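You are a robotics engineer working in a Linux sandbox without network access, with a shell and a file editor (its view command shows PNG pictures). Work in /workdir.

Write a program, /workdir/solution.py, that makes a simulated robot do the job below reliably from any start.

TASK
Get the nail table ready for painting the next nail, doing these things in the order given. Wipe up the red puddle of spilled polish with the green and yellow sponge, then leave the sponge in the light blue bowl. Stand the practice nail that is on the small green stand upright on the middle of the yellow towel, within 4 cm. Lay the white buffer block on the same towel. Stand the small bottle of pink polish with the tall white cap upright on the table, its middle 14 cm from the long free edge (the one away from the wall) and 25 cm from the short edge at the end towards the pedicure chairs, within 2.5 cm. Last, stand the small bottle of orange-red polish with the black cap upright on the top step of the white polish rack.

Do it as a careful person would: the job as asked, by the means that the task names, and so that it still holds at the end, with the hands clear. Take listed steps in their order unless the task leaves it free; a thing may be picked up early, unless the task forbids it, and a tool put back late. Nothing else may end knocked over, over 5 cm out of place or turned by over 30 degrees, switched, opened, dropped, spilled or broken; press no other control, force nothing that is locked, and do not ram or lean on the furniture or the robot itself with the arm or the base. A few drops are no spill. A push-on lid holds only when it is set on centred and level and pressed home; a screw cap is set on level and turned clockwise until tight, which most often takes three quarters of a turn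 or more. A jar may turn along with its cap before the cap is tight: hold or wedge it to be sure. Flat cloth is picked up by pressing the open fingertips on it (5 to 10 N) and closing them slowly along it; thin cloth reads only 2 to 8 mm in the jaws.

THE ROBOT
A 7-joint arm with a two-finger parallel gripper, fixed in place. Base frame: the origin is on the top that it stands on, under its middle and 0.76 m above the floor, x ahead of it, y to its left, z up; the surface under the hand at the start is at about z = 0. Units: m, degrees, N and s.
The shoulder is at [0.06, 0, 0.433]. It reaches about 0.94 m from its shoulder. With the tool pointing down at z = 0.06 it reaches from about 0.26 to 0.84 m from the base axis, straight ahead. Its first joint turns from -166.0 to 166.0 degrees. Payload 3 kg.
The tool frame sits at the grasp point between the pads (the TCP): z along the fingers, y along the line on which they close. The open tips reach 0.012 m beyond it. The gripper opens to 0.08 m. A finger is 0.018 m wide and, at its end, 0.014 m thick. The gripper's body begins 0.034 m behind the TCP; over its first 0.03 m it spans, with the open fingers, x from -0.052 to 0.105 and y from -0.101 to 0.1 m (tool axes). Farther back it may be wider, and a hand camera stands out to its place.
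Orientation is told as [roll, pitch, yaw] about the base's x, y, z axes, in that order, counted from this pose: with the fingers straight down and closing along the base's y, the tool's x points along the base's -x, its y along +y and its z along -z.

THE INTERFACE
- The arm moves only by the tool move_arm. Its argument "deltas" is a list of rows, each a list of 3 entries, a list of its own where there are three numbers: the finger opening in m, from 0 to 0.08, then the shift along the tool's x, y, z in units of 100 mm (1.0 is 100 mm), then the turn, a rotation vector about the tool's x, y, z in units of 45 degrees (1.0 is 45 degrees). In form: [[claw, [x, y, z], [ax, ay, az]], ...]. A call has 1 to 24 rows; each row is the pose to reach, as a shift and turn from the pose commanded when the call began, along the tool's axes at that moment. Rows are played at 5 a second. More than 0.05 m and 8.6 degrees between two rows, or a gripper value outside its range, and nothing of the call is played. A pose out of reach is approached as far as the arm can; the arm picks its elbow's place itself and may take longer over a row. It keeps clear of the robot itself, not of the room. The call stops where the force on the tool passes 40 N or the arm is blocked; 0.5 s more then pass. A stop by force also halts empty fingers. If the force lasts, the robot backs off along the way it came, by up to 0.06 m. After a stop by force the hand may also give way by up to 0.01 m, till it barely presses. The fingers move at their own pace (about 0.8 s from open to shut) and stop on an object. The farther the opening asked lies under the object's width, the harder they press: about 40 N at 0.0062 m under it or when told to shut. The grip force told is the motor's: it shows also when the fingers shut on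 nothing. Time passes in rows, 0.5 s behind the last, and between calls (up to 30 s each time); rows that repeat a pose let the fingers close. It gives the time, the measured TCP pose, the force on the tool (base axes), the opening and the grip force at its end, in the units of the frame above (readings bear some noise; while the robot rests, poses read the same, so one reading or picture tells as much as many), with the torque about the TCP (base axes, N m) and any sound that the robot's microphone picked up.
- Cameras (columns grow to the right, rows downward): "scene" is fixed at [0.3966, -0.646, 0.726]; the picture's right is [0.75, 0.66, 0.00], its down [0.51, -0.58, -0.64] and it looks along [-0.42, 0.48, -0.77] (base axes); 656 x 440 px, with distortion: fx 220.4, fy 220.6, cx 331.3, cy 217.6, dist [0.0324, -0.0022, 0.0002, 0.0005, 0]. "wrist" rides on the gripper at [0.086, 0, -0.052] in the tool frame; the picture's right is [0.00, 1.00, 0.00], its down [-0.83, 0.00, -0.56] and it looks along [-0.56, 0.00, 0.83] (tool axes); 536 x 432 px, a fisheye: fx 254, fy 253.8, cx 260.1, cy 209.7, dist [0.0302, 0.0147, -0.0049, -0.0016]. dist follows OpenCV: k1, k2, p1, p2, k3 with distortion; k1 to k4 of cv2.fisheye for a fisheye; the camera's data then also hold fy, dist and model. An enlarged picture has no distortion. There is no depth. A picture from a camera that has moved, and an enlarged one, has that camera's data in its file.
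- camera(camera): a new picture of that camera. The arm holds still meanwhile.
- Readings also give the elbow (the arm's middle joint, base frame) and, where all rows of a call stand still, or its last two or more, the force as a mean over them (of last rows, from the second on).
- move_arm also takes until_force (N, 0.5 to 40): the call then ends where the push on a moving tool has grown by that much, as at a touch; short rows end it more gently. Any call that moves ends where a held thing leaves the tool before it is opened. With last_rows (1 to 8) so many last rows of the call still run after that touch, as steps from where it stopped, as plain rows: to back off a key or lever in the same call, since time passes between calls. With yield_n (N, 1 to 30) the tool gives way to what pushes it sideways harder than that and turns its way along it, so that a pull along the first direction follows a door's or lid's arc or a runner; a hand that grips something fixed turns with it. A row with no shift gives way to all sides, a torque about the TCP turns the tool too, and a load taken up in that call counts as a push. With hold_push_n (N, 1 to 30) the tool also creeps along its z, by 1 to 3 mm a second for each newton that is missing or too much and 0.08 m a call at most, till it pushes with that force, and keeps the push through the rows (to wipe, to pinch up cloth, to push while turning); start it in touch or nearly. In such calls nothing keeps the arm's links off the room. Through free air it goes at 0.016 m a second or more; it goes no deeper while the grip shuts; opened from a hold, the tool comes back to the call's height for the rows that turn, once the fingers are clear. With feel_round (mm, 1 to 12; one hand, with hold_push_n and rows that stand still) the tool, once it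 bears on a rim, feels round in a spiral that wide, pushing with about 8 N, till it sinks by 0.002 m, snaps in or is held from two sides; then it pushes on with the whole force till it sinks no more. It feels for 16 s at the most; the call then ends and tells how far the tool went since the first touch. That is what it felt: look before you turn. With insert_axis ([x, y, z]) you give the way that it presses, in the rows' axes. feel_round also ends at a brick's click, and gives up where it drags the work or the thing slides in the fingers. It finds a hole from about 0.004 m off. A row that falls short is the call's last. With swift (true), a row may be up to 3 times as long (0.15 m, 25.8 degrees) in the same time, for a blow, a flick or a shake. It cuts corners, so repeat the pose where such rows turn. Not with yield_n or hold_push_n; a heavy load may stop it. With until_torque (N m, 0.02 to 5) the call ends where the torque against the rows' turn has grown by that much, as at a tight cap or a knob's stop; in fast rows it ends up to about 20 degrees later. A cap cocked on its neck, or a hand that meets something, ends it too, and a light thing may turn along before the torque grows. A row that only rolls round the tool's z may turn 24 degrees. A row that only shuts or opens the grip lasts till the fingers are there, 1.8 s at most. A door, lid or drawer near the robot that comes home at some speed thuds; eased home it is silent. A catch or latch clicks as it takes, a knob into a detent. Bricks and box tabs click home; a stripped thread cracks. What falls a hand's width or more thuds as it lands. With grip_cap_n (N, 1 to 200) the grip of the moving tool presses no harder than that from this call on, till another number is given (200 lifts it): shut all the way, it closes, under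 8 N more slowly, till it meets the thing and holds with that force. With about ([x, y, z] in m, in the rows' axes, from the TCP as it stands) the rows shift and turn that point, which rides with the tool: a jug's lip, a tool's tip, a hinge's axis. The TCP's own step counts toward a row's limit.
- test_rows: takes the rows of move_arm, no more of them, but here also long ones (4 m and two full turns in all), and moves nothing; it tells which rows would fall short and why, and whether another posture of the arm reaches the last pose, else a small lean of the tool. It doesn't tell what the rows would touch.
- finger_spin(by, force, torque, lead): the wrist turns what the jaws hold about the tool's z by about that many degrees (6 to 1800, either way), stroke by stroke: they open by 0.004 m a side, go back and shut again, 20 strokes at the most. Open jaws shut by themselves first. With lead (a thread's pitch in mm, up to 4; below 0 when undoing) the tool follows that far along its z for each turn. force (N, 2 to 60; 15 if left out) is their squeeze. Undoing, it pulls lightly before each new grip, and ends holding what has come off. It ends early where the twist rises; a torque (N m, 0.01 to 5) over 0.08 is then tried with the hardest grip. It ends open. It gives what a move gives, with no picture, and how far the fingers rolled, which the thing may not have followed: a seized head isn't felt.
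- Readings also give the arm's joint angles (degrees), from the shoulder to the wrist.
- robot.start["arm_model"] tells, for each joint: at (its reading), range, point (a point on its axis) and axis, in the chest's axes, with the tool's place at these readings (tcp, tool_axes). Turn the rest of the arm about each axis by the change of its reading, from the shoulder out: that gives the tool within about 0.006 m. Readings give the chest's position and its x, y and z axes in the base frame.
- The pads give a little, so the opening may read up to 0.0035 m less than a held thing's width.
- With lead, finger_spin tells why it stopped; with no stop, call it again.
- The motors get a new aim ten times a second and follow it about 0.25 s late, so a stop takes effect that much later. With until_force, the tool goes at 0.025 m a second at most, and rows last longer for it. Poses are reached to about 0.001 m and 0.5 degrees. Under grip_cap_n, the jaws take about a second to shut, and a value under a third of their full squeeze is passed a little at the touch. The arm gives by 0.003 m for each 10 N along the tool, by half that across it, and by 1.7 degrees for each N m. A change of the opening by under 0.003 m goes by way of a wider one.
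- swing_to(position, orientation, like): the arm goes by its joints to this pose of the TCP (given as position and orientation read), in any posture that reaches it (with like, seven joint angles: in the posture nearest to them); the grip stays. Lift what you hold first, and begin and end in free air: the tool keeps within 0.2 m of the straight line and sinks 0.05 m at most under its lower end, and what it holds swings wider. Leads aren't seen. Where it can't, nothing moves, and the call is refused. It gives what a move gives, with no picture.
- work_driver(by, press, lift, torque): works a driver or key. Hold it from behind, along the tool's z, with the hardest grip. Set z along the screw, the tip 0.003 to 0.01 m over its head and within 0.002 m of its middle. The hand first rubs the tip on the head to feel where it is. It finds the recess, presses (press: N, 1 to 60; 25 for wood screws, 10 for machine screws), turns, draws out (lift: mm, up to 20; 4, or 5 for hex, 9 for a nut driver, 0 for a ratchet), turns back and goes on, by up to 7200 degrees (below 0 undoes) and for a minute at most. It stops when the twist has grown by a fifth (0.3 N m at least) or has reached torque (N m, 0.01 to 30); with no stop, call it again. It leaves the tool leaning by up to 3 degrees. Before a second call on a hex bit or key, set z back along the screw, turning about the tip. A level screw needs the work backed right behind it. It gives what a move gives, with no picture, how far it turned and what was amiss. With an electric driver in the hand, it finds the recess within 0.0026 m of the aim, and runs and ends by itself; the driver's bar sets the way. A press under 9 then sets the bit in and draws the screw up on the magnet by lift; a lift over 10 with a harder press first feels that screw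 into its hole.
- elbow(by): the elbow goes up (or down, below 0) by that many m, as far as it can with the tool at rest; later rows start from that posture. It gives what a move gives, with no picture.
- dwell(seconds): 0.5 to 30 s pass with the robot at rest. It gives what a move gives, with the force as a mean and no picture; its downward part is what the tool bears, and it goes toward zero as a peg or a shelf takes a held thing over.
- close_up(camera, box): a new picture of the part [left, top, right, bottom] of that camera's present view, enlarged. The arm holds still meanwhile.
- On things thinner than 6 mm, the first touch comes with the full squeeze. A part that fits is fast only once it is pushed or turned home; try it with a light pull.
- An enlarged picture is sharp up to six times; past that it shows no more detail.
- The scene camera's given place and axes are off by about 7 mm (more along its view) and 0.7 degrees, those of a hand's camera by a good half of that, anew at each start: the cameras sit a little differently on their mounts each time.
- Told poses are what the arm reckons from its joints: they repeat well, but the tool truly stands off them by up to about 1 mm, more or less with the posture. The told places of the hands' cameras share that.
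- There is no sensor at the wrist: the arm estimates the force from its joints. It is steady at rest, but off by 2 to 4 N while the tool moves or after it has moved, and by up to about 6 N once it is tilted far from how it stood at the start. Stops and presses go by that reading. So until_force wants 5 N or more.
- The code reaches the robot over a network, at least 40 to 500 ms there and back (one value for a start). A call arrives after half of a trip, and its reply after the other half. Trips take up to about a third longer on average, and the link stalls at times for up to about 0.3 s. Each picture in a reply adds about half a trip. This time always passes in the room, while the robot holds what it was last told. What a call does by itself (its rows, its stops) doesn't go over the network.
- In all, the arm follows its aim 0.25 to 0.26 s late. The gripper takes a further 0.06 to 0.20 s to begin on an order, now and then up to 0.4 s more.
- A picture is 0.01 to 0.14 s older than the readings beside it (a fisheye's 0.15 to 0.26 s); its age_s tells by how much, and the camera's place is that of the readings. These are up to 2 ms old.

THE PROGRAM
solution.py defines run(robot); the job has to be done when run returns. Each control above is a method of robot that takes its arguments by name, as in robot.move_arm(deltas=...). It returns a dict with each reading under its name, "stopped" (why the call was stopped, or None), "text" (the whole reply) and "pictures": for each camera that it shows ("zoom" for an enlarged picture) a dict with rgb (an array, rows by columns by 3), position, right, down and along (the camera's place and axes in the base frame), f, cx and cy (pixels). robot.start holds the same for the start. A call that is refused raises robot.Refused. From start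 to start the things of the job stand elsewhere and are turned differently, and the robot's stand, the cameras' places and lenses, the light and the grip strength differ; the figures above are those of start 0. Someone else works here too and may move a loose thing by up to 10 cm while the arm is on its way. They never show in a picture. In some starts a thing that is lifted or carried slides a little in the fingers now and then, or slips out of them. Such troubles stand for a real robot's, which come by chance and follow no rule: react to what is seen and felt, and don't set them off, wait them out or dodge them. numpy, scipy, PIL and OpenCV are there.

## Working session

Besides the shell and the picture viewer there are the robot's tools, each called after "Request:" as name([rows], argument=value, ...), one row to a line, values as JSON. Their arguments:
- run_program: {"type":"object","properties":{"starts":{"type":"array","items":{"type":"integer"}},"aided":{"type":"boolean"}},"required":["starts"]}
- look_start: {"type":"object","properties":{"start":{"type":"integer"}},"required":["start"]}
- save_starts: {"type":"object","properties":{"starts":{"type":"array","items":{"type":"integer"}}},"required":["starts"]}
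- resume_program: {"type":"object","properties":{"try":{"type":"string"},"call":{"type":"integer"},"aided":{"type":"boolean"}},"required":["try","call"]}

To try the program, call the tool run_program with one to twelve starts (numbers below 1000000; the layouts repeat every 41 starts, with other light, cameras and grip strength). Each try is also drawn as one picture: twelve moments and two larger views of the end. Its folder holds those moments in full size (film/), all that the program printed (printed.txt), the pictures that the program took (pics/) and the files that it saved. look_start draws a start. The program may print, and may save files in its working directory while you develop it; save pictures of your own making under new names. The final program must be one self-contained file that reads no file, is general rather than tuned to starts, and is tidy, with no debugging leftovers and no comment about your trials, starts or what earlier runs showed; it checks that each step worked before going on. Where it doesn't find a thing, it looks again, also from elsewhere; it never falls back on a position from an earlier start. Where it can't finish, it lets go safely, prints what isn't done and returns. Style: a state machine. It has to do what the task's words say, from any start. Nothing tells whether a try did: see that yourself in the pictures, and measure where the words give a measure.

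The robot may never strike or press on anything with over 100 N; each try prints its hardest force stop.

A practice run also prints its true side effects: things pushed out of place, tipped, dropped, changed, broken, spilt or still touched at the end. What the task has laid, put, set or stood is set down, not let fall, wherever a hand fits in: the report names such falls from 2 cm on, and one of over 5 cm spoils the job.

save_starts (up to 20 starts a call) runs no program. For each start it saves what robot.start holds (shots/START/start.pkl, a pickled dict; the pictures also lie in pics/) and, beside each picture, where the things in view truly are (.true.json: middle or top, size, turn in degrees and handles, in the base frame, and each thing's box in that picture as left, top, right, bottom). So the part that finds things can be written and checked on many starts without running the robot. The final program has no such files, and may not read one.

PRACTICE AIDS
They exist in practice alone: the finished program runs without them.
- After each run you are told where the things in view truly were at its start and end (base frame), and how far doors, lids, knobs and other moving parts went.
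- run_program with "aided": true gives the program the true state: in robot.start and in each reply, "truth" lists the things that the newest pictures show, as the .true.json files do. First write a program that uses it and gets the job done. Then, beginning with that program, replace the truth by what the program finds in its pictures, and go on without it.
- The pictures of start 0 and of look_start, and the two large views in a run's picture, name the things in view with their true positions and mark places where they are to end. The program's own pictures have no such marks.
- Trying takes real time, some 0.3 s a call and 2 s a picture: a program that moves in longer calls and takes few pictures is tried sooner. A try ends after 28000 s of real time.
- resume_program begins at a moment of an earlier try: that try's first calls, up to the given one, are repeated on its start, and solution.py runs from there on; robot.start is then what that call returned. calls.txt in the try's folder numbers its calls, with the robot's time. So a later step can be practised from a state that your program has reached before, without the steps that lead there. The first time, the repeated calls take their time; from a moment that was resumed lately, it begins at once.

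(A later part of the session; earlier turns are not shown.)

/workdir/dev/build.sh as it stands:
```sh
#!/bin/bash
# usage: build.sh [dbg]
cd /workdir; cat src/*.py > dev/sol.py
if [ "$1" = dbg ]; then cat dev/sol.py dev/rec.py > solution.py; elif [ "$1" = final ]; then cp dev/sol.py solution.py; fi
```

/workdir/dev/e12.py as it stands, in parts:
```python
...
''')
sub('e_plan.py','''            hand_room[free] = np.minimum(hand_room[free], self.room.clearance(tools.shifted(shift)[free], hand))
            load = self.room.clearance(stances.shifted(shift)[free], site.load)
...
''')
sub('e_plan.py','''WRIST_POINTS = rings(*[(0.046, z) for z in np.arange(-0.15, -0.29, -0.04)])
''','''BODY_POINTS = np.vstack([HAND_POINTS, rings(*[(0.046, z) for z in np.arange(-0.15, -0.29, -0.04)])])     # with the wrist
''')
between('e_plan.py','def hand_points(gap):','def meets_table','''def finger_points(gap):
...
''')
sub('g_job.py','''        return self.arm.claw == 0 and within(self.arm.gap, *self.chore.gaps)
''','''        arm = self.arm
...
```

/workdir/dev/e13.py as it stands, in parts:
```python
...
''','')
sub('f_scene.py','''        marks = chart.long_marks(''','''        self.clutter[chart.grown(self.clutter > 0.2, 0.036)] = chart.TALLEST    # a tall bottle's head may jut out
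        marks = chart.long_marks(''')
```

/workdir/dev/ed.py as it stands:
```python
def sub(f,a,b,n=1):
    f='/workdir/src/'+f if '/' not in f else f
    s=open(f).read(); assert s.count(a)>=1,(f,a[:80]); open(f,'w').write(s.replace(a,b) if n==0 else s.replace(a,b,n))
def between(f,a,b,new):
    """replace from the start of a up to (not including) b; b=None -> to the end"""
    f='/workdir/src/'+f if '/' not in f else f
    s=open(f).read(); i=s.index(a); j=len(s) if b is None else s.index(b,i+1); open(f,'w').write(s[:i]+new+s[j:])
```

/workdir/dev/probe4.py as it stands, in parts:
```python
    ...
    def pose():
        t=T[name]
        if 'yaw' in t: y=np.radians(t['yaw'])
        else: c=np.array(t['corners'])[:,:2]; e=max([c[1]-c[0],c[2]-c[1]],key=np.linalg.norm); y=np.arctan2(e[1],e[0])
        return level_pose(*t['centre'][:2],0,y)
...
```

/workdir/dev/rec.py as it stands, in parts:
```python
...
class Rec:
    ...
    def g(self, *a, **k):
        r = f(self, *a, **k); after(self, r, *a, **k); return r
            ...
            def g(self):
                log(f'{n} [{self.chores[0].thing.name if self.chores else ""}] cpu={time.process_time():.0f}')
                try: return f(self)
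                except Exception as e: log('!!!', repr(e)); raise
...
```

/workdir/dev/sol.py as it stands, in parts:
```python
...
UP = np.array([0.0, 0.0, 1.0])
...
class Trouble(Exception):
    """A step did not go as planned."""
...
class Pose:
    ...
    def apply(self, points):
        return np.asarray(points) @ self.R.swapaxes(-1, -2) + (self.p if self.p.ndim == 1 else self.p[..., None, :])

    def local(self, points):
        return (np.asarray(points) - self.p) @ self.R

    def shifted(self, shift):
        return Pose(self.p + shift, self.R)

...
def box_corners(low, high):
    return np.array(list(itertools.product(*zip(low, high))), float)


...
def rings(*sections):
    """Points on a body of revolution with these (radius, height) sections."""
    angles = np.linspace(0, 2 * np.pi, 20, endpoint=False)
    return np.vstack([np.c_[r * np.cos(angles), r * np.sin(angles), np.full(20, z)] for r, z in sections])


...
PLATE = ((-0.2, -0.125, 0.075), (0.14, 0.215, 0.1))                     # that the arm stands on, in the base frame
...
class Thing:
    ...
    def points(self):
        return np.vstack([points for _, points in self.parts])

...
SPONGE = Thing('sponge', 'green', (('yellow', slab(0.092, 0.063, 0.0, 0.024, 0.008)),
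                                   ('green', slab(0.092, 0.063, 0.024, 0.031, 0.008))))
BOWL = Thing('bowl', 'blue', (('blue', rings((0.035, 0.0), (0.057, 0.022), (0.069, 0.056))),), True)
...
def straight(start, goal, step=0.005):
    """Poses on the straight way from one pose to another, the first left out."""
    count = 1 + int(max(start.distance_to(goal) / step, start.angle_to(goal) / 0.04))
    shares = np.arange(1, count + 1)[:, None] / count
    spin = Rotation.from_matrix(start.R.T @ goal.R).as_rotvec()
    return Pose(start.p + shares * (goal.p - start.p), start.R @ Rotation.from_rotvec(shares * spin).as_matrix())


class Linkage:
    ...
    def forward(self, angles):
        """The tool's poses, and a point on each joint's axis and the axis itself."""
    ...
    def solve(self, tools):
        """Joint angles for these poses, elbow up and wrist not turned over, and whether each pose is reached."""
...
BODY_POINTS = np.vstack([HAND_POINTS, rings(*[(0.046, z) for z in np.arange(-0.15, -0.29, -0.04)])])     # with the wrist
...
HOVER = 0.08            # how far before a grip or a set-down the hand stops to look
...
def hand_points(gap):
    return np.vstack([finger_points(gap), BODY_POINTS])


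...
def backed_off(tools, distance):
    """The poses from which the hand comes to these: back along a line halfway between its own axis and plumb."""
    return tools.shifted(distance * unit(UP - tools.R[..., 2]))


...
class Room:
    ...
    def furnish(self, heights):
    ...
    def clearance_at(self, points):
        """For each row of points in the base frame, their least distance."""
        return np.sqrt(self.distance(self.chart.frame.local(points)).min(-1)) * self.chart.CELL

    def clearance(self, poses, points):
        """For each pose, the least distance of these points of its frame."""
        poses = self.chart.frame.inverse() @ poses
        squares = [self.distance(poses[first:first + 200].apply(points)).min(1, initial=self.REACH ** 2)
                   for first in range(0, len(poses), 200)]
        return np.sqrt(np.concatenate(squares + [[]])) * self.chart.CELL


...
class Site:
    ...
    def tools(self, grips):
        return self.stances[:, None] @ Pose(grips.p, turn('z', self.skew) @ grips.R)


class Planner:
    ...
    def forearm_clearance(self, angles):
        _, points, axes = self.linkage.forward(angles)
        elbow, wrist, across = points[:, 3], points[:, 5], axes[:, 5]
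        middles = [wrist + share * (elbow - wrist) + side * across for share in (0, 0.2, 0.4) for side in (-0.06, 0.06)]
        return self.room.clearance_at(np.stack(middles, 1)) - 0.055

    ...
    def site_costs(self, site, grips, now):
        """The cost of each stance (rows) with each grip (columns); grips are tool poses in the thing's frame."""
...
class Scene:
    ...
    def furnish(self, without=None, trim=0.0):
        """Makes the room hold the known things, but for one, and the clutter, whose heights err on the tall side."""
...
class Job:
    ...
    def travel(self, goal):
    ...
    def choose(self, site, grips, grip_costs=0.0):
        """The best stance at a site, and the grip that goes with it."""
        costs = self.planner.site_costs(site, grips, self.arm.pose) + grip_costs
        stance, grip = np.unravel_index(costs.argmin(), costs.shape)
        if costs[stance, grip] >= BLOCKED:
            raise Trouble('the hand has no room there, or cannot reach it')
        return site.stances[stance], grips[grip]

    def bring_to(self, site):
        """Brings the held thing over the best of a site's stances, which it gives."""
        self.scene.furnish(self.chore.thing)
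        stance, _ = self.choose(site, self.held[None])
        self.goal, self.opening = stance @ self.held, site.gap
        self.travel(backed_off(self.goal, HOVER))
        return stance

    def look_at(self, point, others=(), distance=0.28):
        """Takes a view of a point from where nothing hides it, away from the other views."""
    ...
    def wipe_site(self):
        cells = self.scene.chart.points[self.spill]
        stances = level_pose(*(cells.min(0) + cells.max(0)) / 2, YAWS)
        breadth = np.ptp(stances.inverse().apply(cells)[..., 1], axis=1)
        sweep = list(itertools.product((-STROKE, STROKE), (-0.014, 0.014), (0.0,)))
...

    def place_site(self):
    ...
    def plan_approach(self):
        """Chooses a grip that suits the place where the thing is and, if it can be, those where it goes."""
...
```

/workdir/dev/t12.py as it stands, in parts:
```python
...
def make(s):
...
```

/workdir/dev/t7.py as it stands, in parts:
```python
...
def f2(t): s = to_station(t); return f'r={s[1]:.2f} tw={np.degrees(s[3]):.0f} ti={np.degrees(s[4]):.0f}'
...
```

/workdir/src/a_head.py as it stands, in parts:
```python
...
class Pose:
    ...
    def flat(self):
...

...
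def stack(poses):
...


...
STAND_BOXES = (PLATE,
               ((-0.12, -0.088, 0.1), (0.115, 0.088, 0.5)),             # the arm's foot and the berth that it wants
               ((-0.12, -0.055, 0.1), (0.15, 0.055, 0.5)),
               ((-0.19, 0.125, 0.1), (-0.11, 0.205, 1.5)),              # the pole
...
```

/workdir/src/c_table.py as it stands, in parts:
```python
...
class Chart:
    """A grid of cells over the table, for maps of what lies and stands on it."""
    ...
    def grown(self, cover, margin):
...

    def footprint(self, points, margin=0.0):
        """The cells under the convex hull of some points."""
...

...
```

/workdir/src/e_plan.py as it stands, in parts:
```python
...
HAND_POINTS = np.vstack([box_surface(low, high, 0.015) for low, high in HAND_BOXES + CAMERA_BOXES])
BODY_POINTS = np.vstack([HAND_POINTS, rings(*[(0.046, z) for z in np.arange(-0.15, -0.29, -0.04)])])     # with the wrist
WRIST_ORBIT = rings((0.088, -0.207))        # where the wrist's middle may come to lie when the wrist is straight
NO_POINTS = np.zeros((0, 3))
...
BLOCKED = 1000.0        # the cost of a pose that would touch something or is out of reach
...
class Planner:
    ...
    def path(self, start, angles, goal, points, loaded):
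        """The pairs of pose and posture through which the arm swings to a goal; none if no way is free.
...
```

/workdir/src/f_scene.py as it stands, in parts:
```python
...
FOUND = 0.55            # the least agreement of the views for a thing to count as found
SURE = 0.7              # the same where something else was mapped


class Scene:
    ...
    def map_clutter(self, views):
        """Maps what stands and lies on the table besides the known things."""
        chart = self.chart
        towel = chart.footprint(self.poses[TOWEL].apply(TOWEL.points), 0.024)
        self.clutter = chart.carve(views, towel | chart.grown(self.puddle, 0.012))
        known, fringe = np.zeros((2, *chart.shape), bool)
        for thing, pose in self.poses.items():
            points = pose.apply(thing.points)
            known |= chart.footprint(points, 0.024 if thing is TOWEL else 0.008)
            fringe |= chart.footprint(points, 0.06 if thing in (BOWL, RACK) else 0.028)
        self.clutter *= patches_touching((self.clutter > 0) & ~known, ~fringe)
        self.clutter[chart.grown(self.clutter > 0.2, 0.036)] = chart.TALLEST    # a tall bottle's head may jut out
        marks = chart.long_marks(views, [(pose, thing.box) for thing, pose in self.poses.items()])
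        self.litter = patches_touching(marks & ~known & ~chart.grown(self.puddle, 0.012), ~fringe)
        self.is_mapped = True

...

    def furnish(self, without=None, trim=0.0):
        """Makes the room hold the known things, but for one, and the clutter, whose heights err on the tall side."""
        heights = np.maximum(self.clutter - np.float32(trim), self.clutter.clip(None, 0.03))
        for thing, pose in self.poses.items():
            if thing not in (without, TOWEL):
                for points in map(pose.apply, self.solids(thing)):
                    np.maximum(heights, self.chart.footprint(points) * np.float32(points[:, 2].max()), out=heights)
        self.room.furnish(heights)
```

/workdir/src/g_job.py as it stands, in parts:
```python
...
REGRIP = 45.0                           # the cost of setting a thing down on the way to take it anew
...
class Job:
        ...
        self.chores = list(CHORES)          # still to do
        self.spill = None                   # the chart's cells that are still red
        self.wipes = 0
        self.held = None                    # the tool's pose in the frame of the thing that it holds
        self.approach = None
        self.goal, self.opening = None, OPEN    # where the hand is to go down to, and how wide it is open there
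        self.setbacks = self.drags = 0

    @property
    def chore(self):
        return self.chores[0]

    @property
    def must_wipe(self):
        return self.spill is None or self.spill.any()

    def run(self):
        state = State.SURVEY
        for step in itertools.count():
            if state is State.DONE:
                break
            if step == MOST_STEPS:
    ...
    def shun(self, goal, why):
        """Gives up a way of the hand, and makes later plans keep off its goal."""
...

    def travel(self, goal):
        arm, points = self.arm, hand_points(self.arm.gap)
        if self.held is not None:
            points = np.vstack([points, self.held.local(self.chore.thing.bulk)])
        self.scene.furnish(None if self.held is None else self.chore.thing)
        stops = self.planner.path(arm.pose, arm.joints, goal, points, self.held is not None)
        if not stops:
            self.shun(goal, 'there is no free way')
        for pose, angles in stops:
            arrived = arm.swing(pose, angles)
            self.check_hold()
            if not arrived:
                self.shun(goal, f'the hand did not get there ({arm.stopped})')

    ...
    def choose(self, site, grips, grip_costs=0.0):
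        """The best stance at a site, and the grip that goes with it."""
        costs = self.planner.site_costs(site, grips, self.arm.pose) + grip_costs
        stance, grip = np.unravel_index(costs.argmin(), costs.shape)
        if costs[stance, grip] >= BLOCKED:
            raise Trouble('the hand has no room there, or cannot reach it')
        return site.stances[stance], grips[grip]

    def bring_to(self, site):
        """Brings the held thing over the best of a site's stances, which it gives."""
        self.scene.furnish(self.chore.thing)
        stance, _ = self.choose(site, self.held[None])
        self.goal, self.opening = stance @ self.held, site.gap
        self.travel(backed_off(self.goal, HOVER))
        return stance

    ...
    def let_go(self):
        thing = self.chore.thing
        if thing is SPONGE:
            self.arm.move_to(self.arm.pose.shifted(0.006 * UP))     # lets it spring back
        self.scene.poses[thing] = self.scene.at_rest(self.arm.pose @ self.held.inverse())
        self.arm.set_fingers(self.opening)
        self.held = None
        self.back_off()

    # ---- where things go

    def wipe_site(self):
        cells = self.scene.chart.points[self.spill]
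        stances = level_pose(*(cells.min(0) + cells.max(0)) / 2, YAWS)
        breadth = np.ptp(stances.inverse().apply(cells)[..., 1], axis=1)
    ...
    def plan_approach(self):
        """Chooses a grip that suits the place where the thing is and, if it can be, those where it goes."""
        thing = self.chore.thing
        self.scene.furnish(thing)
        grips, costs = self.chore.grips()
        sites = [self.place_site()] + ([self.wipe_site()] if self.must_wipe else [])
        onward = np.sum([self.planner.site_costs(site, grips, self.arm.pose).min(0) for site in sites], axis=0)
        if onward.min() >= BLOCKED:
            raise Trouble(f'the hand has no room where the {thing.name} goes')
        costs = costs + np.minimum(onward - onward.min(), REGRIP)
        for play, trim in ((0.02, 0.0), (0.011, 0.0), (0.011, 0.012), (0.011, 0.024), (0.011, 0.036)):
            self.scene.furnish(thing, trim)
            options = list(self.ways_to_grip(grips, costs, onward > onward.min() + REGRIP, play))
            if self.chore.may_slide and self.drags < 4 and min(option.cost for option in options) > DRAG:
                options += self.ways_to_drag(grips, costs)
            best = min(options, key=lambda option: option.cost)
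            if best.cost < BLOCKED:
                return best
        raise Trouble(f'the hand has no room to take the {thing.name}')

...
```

```bash
cd /workdir; dev/build.sh; cat > dev/t24.py <<'E'
from t12 import *
for s in map(int,sys.argv[1:]):
    job=make(s); sc=job.scene
    a=job.plan_approach(); job.travel(backed_off(a.goal,HOVER)); job.held=a.hold; job.arm.gap=.06
    print(s,'grip',f2(a.goal),a.hold.p,a.must_regrip,a.shift, 'bowl',sc.poses[BOWL].p)
    job.bring_to(job.wipe_site()); job.look=lambda:None; job.look_at(sc.chart.points[sc.puddle].mean(0),[],.24)
    print(' at',job.arm.pose.p,f2(job.arm.pose))
    sc.furnish(SPONGE); st,_=job.choose(job.place_site(),job.held[None]); g=st@job.held; h=backed_off(g,HOVER)
    pts=np.vstack([hand_points(.06),job.held.local(SPONGE.bulk)])
    print(' goal',g.p,f2(g),'cost',job.planner.site_costs(job.place_site(),job.held[None],job.arm.pose).min())
    up=straight(g,h.shifted(.25*UP),.02)
    print(' clear',sc.room.clearance(up,pts).round(3)); print(' z',up.p[:,2].round(2))
    q,ok=job.linkage.solve(up); print(' fore',job.planner.forearm_clearance(q).round(3),ok)
    im=cv2.applyColorMap((sc.clutter/.25*255).astype(np.uint8),cv2.COLORMAP_JET)
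    for th,p in sc.poses.items(): fp=sc.chart.footprint(p.apply(th.points)); im[fp&~ndimage.binary_erosion(fp)]=255
    fp=sc.chart.footprint(box_corners(*PLATE)); im[fp&~ndimage.binary_erosion(fp)]=(255,0,255)
    fp=sc.chart.footprint(h.apply(BODY_POINTS)); im[fp&~ndimage.binary_erosion(fp)]=(0,255,255)
    cv2.imwrite(f'dev/m{s}.png',cv2.resize(np.ascontiguousarray(im[:60:-1,::-1]),None,fx=2,fy=2,interpolation=0))
E
python dev/t24.py 12 34; python - <<'E'
import cv2,numpy as np
cv2.imwrite('/workdir/dev/o.png',np.vstack([cv2.imread(f'/workdir/dev/m{s}.png') for s in (12,34)]))
E
```

```text
12 grip r=0.32 tw=8 ti=10 [0.    0.    0.025] False None bowl [ 0.287 -0.21   0.   ]
 at [0.4334 0.1399 0.1876] r=0.40 tw=21 ti=0
 goal [ 0.287 -0.21   0.046] r=0.31 tw=117 ti=10 cost 12.051943778912715
 clear [0.004 0.006 0.024 0.044 0.046 0.048 0.048 0.053 0.053 0.053 0.057 0.058 0.065 0.077 0.08  0.08  0.08 ]
 z [0.07 0.08 0.1  0.12 0.14 0.16 0.18 0.2  0.22 0.24 0.26 0.28 0.3  0.32 0.34 0.36 0.38]
 fore [ 0.025  0.025  0.025  0.024 -0.001 -0.012 -0.02  -0.016 -0.008 -0.011 -0.01  -0.003  0.004  0.015  0.022  0.025  0.025] [ True  True  True  True  True  True  True  True  True  True  True  True  True  True  True  True  True]
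34 grip r=0.27 tw=-8 ti=10 [0.    0.    0.025] False None bowl [ 0.288 -0.227  0.   ]
 at [0.4334 0.1399 0.1876] r=0.40 tw=21 ti=0
 goal [ 0.288 -0.227  0.046] r=0.32 tw=118 ti=10 cost 12.417220193184923
 clear [0.004 0.006 0.024 0.026 0.026 0.026 0.027 0.036 0.048 0.048 0.052 0.053 0.061 0.073 0.08  0.08  0.08 ]
 z [0.07 0.08 0.1  0.12 0.14 0.16 0.18 0.2  0.22 0.24 0.26 0.28 0.3  0.32 0.34 0.36 0.38]
 fore [ 0.025  0.025  0.025  0.017  0.011 -0.001 -0.012 -0.01  -0.     0.002  0.005  0.004  0.012  0.02   0.025  0.025  0.025] [ True  True  True  True  True  True  True  True  True  True  True  True  True  True  True  True  True]
```

View /workdir/dev/o.png

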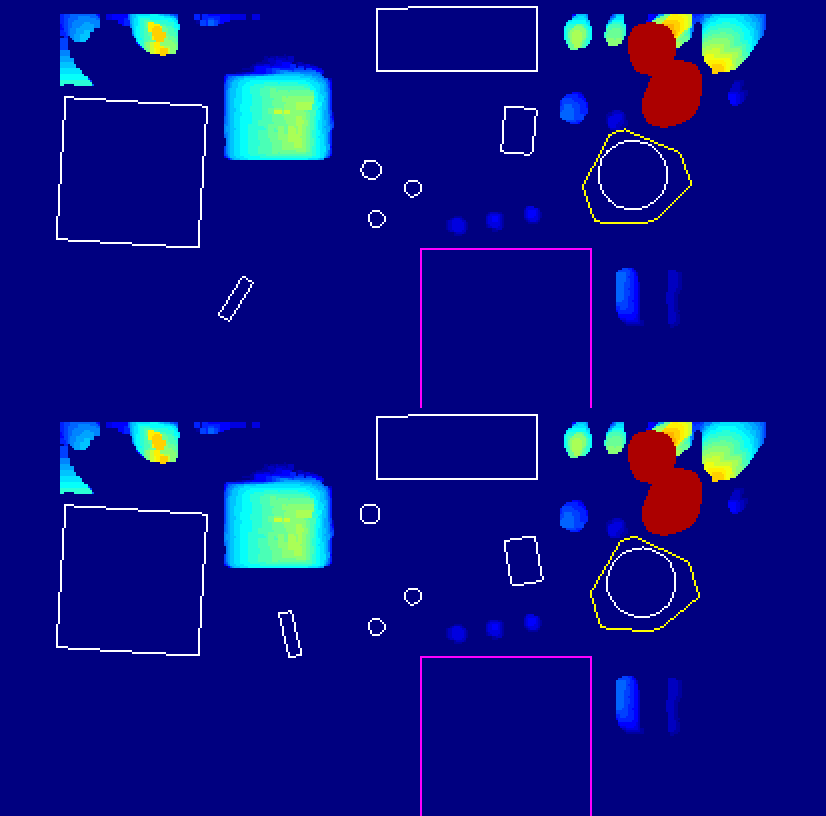

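```bash
cd /workdir; cat >> dev/t24.py <<'E'
    _,P,A=job.linkage.forward(q)
    for i in (2,3,4,6,9):
        elbow,wrist,across=P[i,3],P[i,5],A[i,5]
        m=np.array([wrist + share * (elbow - wrist) + side * across for share in (0, 0.2, 0.4) for side in (-0.06, 0.06)])
        c=sc.room.clearance_at(m[:,None]); print('  q',np.degrees(q[i]).round(),'worst',m[c.argmin()].round(3),c.argmin(),c.min().round(3),'wrist',wrist.round(3),'elbow',elbow.round(3))
E
python dev/t24.py 12
```

```text
12 grip r=0.32 tw=8 ti=10 [0.    0.    0.025] False None bowl [ 0.287 -0.21   0.   ]
 at [0.4334 0.1399 0.1876] r=0.40 tw=21 ti=0
 goal [ 0.287 -0.21   0.046] r=0.31 tw=117 ti=10 cost 12.051943778912715
 clear [0.004 0.006 0.024 0.044 0.046 0.048 0.048 0.053 0.053 0.053 0.057 0.058 0.065 0.077 0.08  0.08  0.08 ]
 z [0.07 0.08 0.1  0.12 0.14 0.16 0.18 0.2  0.22 0.24 0.26 0.28 0.3  0.32 0.34 0.36 0.38]
 fore [ 0.025  0.025  0.025  0.024 -0.001 -0.012 -0.02  -0.016 -0.008 -0.011 -0.01  -0.003  0.004  0.015  0.022  0.025  0.025] [ True  True  True  True  True  True  True  True  True  True  True  True  True  True  True  True  True]
  q [-83.  27.  39. 167.  32. -14.  81.] worst [ 0.177 -0.147  0.3  ] 0 0.08 wrist [ 0.235 -0.136  0.31 ] elbow [ 0.135 -0.193  0.686]
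  q [-72.  21.  37. 158.  92.  -4.  31.] worst [ 0.201 -0.114  0.481] 4 0.079 wrist [ 0.305 -0.154  0.34 ] elbow [ 0.161 -0.148  0.706]
  q [-50.  11.  17. 163.  80.   5.  47.] worst [ 0.183 -0.098  0.498] 4 0.054 wrist [ 0.285 -0.142  0.357] elbow [ 0.167 -0.09   0.728]
  q [-39.  -1.   4. 170.  55.  10.  70.] worst [ 0.14  -0.098  0.525] 4 0.035 wrist [ 0.25  -0.135  0.391] elbow [ 0.122 -0.044  0.751]
  q [-47. -19.   5. 174.  29.  22.  92.] worst [ 0.129 -0.131  0.496] 2 0.044 wrist [ 0.217 -0.142  0.444] elbow [0.049 0.022 0.759]
```

```bash
cd /workdir; sed -i 's/((-0.12, -0.088, 0.1), (0.115, 0.088, 0.5)),             #/((-0.12, -0.088, 0.1), (0.115, 0.088, 0.43)),            #/; s/((-0.12, -0.055, 0.1), (0.15, 0.055, 0.5)),/((-0.12, -0.055, 0.1), (0.15, 0.055, 0.43)),/' src/a_head.py; grep -n -A5 '^STAND_BOXES' src/a_head.py; dev/build.sh; cat > dev/t25.py <<'E'
from t12 import *
for s in map(int,sys.argv[1:]):
    job=make(s); sc=job.scene
    a=job.plan_approach(); job.travel(backed_off(a.goal,HOVER)); job.held=a.hold; job.arm.gap=.06
    print(s,'grip',f2(a.goal),a.hold.p,a.must_regrip,a.shift, 'bowl',sc.poses[BOWL].p)
    job.bring_to(job.wipe_site()); job.look=lambda:None; job.look_at(sc.chart.points[sc.puddle].mean(0),[],.24)
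    sc.furnish(SPONGE); site=job.place_site(); c=job.planner.site_costs(site,job.held[None],job.arm.pose)[:,0]
    T=site.tools(job.held[None]).flat()
    for i in c.argsort()[:8]:
        q,_=job.linkage.solve(stack([T[i],backed_off(T[i],HOVER)]))
        print('  ',f2(T[i]),round(c[i],1),'body',sc.room.clearance(straight(backed_off(T[i],.1),T[i]),BODY_POINTS).min().round(3),np.degrees(q).round().astype(int).tolist())
    try: job.bring_to(site); print('ok')
    except Trouble as e: print(e)
E
python dev/t25.py 12 34 30 32
```

```text
143:STAND_BOXES = (PLATE,
144-               ((-0.12, -0.088, 0.1), (0.115, 0.088, 0.43)),            # the arm's foot and the berth that it wants
145-               ((-0.12, -0.055, 0.1), (0.15, 0.055, 0.43)),
146-               ((-0.19, 0.125, 0.1), (-0.11, 0.205, 1.5)),              # the pole
147-               ((-0.1, -0.1, 0.0), (0.1, 0.1, 0.075)))                  # under the plate
148-BASE = Pose(np.zeros(3), np.eye(3))
12 grip r=0.32 tw=8 ti=10 [0.    0.    0.025] False None bowl [ 0.287 -0.21   0.   ]
   r=0.31 tw=117 ti=10 11.6 body 0.02 [[-73, 40, 24, 162, 14, -23, 92], [-65, 18, 30, 159, 91, -1, 33]]
   r=0.31 tw=107 ti=10 11.8 body 0.02 [[-75, 40, 26, 161, 18, -20, 78], [-56, 16, 21, 161, 80, 4, 34]]
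   r=0.31 tw=97 ti=10 15.0 body 0.016 [[-74, 39, 26, 160, 21, -17, 67], [-53, 15, 17, 162, 71, 6, 33]]
   r=0.31 tw=-133 ti=10 16.6 body 0.013 [[-32, 39, -1, 162, 17, -28, -138], [13, 32, -60, 163, -69, -22, -63]]
   r=0.31 tw=-123 ti=10 17.4 body 0.004 [[-30, 39, -1, 162, 20, -25, -130], [-19, 18, -3, 167, 48, -12, -150]]
   r=0.31 tw=-113 ti=10 17.5 body 0.004 [[-28, 38, -2, 161, 24, -22, -122], [-7, 20, -12, 163, 66, -7, -154]]
   r=0.31 tw=127 ti=10 18.0 body 0.02 [[-69, 40, 19, 163, 8, -26, 108], [-88, 21, 43, 170, 26, -13, 97]]
   r=0.31 tw=-143 ti=10 18.5 body 0.02 [[-34, 40, -1, 163, 14, -30, -147], [-29, 18, -1, 171, 25, -17, -154]]
ok
34 grip r=0.27 tw=-8 ti=10 [0.    0.    0.025] False None bowl [ 0.288 -0.227  0.   ]
   r=0.32 tw=118 ti=10 12.4 body 0.02 [[-74, 40, 23, 160, 14, -21, 93], [-73, 19, 36, 159, 81, -3, 43]]
   r=0.32 tw=108 ti=10 12.8 body 0.02 [[-76, 39, 25, 159, 19, -18, 79], [-60, 16, 22, 160, 74, 3, 40]]
   r=0.32 tw=98 ti=10 15.7 body 0.02 [[-75, 39, 26, 159, 22, -15, 67], [-55, 15, 16, 160, 67, 6, 37]]
   r=0.32 tw=-142 ti=10 16.4 body 0.008 [[-36, 39, -1, 161, 14, -28, -146], [-30, 18, -1, 169, 29, -16, -156]]
   r=0.32 tw=-152 ti=10 17.1 body 0.02 [[-25, 41, -16, 161, -9, -30, -135], [-34, 18, -1, 170, 20, -18, -161]]
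   r=0.32 tw=-162 ti=10 18.5 body 0.02 [[-32, 40, -11, 162, -5, -31, -151], [-38, 18, -1, 171, 12, -19, -167]]
   r=0.32 tw=128 ti=10 18.5 body 0.011 [[-70, 40, 19, 161, 8, -24, 110], [-87, 21, 40, 169, 25, -11, 98]]
   r=0.32 tw=-172 ti=10 20.6 body 0.02 [[-39, 40, -5, 162, -2, -32, -167], [-34, 19, -11, 172, -5, -20, -165]]
ok
30 grip r=0.34 tw=112 ti=20 [0.01  0.    0.025] False None bowl [ 0.282 -0.25   0.   ]
   r=0.33 tw=91 ti=20 10.0 body 0.016 [[-72, 36, 22, 147, 82, 8, 5], [-61, 16, 8, 157, 66, 20, 24]]
   r=0.34 tw=81 ti=20 10.4 body 0.016 [[-68, 34, 18, 148, 69, 10, 9], [-60, 16, 7, 156, 55, 22, 24]]
   r=0.34 tw=71 ti=20 1009.8 body 0.016 [[-65, 34, 14, 148, 58, 13, 10], [-59, 16, 6, 155, 46, 24, 23]]
   r=0.33 tw=101 ti=20 1010.0 body 0.016 [[-77, 38, 26, 144, 98, 4, -3], [-61, 15, 10, 157, 77, 18, 24]]
   r=0.33 tw=111 ti=20 1010.0 body 0.016 [[-86, 42, 13, 157, -36, -20, 118], [-62, 16, 12, 157, 89, 15, 23]]
   r=0.33 tw=121 ti=20 1010.1 body 0.016 [[-99, 47, 33, 160, 9, -25, 87], [-123, 44, 68, 159, 75, -22, 31]]
   r=0.34 tw=61 ti=20 1010.1 body 0.008 [[-62, 33, 11, 148, 48, 15, 11], [-58, 17, 4, 154, 38, 26, 21]]
   r=0.33 tw=131 ti=20 1010.1 body 0.016 [[-99, 50, 34, 161, 12, -31, 94], [-126, 52, 69, 163, 63, -33, 49]]
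ok
32 grip r=0.30 tw=52 ti=10 [0.    0.    0.025] False None bowl [ 0.035 -0.377  0.   ]
   r=0.38 tw=-178 ti=10 11.5 body 0.02 [[-92, 39, -1, 154, -1, -23, -176], [-92, 20, -2, 163, -2, -13, -176]]
   r=0.38 tw=-168 ti=10 11.8 body 0.02 [[-86, 39, -7, 154, -5, -23, -160], [-82, 20, -12, 163, -9, -12, -158]]
   r=0.38 tw=-188 ti=10 14.0 body 0.012 [[-99, 39, 5, 154, 3, -23, -193], [-101, 20, 8, 163, 5, -13, -194]]
   r=0.38 tw=-158 ti=10 14.8 body 0.011 [[-79, 39, -13, 154, -10, -22, -144], [-83, 20, -3, 162, 21, -11, -170]]
   r=0.38 tw=112 ti=10 17.4 body 0.014 [[-119, 39, 23, 151, 24, -11, 81], [-106, 19, 17, 155, 54, 5, 62]]
   r=0.38 tw=102 ti=10 21.3 body 0.02 [[-118, 38, 23, 150, 28, -8, 68], [-103, 18, 12, 154, 50, 8, 56]]
   r=0.38 tw=92 ti=10 26.6 body 0.02 [[-115, 37, 21, 149, 30, -5, 57], [-101, 18, 10, 154, 44, 10, 50]]
   r=0.38 tw=82 ti=10 40.2 body 0.004 [[-112, 36, 18, 148, 31, -2, 48], [-100, 18, 7, 154, 39, 12, 45]]
ok
```

```bash
cd /workdir/dev; cat > e14.py <<'E'
from ed import *
sub('f_scene.py',"""        self.clutter[chart.grown(self.clutter > 0.2, 0.036)] = chart.TALLEST    # a tall bottle's head may jut out
""","")
between('f_scene.py',"    def furnish(self, without=None, trim=0.0):","        for thing, pose in self.poses.items():\n            if thing not in (without",'''    def furnish(self, without=None, trim=0.0):
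        """Makes the room hold the known things, but for one, and the clutter, trimmed because its map errs large."""
        heights = np.maximum(self.clutter - np.float32(trim), self.clutter.clip(None, 0.03))
        heights[self.chart.grown(self.clutter > 0.2, TRIMS[-1] - trim)] = Chart.TALLEST     # a spray head juts out
''')
sub('f_scene.py',"""SURE = 0.7              # the same where something else was mapped
""","""SURE = 0.7              # the same where something else was mapped
TRIMS = (0.0, 0.012, 0.024, 0.036)      # taken off the clutter, one after the other, where the hand finds no room
""")
sub('g_job.py','''    @property
    def must_wipe(self):''','''    @property
    def load(self):
        return None if self.held is None else self.chore.thing

    @property
    def must_wipe(self):''')
sub('g_job.py','''        self.scene.furnish(None if self.held is None else self.chore.thing)
        stops = self.planner.path(arm.pose, arm.joints, goal, points, self.held is not None)
        if not stops:
            self.shun(goal, 'there is no free way')
''','''        for trim in TRIMS:
            self.scene.furnish(self.load, trim)
            stops = self.planner.path(arm.pose, arm.joints, goal, points, self.held is not None)
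            if stops:
                break
        else:
            self.shun(goal, 'there is no free way')
''')
between('g_job.py',"        costs = self.planner.site_costs(site, grips, self.arm.pose) + grip_costs\n        stance, grip","    def bring_to",'''        for trim in TRIMS:
            self.scene.furnish(self.load, trim)
            costs = self.planner.site_costs(site, grips, self.arm.pose) + grip_costs
            if costs.min() < BLOCKED:
                stance, grip = np.unravel_index(costs.argmin(), costs.shape)
                return site.stances[stance], grips[grip]
        raise Trouble('the hand has no room there, or cannot reach it')

''')
sub('g_job.py','''        self.scene.furnish(self.chore.thing)
        stance, _ = self.choose''','''        stance, _ = self.choose''')
sub('g_job.py',"        self.scene.furnish(None if self.held is None else self.chore.thing)\n        eyes","        self.scene.furnish(self.load)\n        eyes")
between('g_job.py',"        thing = self.chore.thing\n        self.scene.furnish(thing)\n        grips, costs","            self.scene.furnish(thing, trim)\n            options",'''        thing = self.chore.thing
        grips, costs = self.chore.grips()
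        sites = [self.place_site()] + ([self.wipe_site()] if self.must_wipe else [])
        for trim in TRIMS:
            self.scene.furnish(thing, trim)
            onward = np.sum([self.planner.site_costs(site, grips, self.arm.pose).min(0) for site in sites], axis=0)
            if onward.min() < BLOCKED:
                break
        else:
            raise Trouble(f'the hand has no room where the {thing.name} goes')
        costs = costs + np.minimum(onward - onward.min(), REGRIP)
        for play, trim in [(0.02, 0.0)] + [(0.011, trim) for trim in TRIMS]:
''')
sub('e_plan.py',"BODY_POINTS = np.vstack([HAND_POINTS, rings(*[(0.046, z) for z in np.arange(-0.15, -0.29, -0.04)])])     # with the wrist\n",
"WRIST_POINTS = rings(*[(0.046, z) for z in np.arange(-0.15, -0.29, -0.04)])\nBODY_POINTS = np.vstack([HAND_POINTS, WRIST_POINTS])\n")
E
python e14.py; cd ..; dev/build.sh dbg; rm dev/ref.pkl; python dev/t12.py 0 >/dev/null; (python dev/t12.py $(seq 0 2 40) > /tmp/a.txt & python dev/t12.py $(seq 1 2 39) > /tmp/b.txt; wait); grep -c . /tmp/a.txt /tmp/b.txt; grep '!!!' /tmp/a.txt /tmp/b.txt; grep -o '^[0-9]* \|ASIDE[^]]*]\|DRAG[^]]*]' /tmp/a.txt /tmp/b.txt -h | tr '\n' ' '
```

```text
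/tmp/a.txt:15
/tmp/b.txt:16
0  6  12  14  16  DRAG[-0.03  0.02] 18  20  22  DRAG[ 0.01 -0.03] 24  DRAG[ 0.01 -0.03] 26  30  34  36  38  40  5  DRAG[ 0.01 -0.03] 7  9  11  13  15  DRAG[-0.04 -0.08] 17  19  21  DRAG[-0.03  0.  ] 23  25  DRAG[ 0.02 -0.09] 27  DRAG[-0.06  0.02] 29  DRAG[ 0.02 -0.03] 31  33  DRAG[ 0.05 -0.03] 37  DRAG[0.05 0.03] 
```

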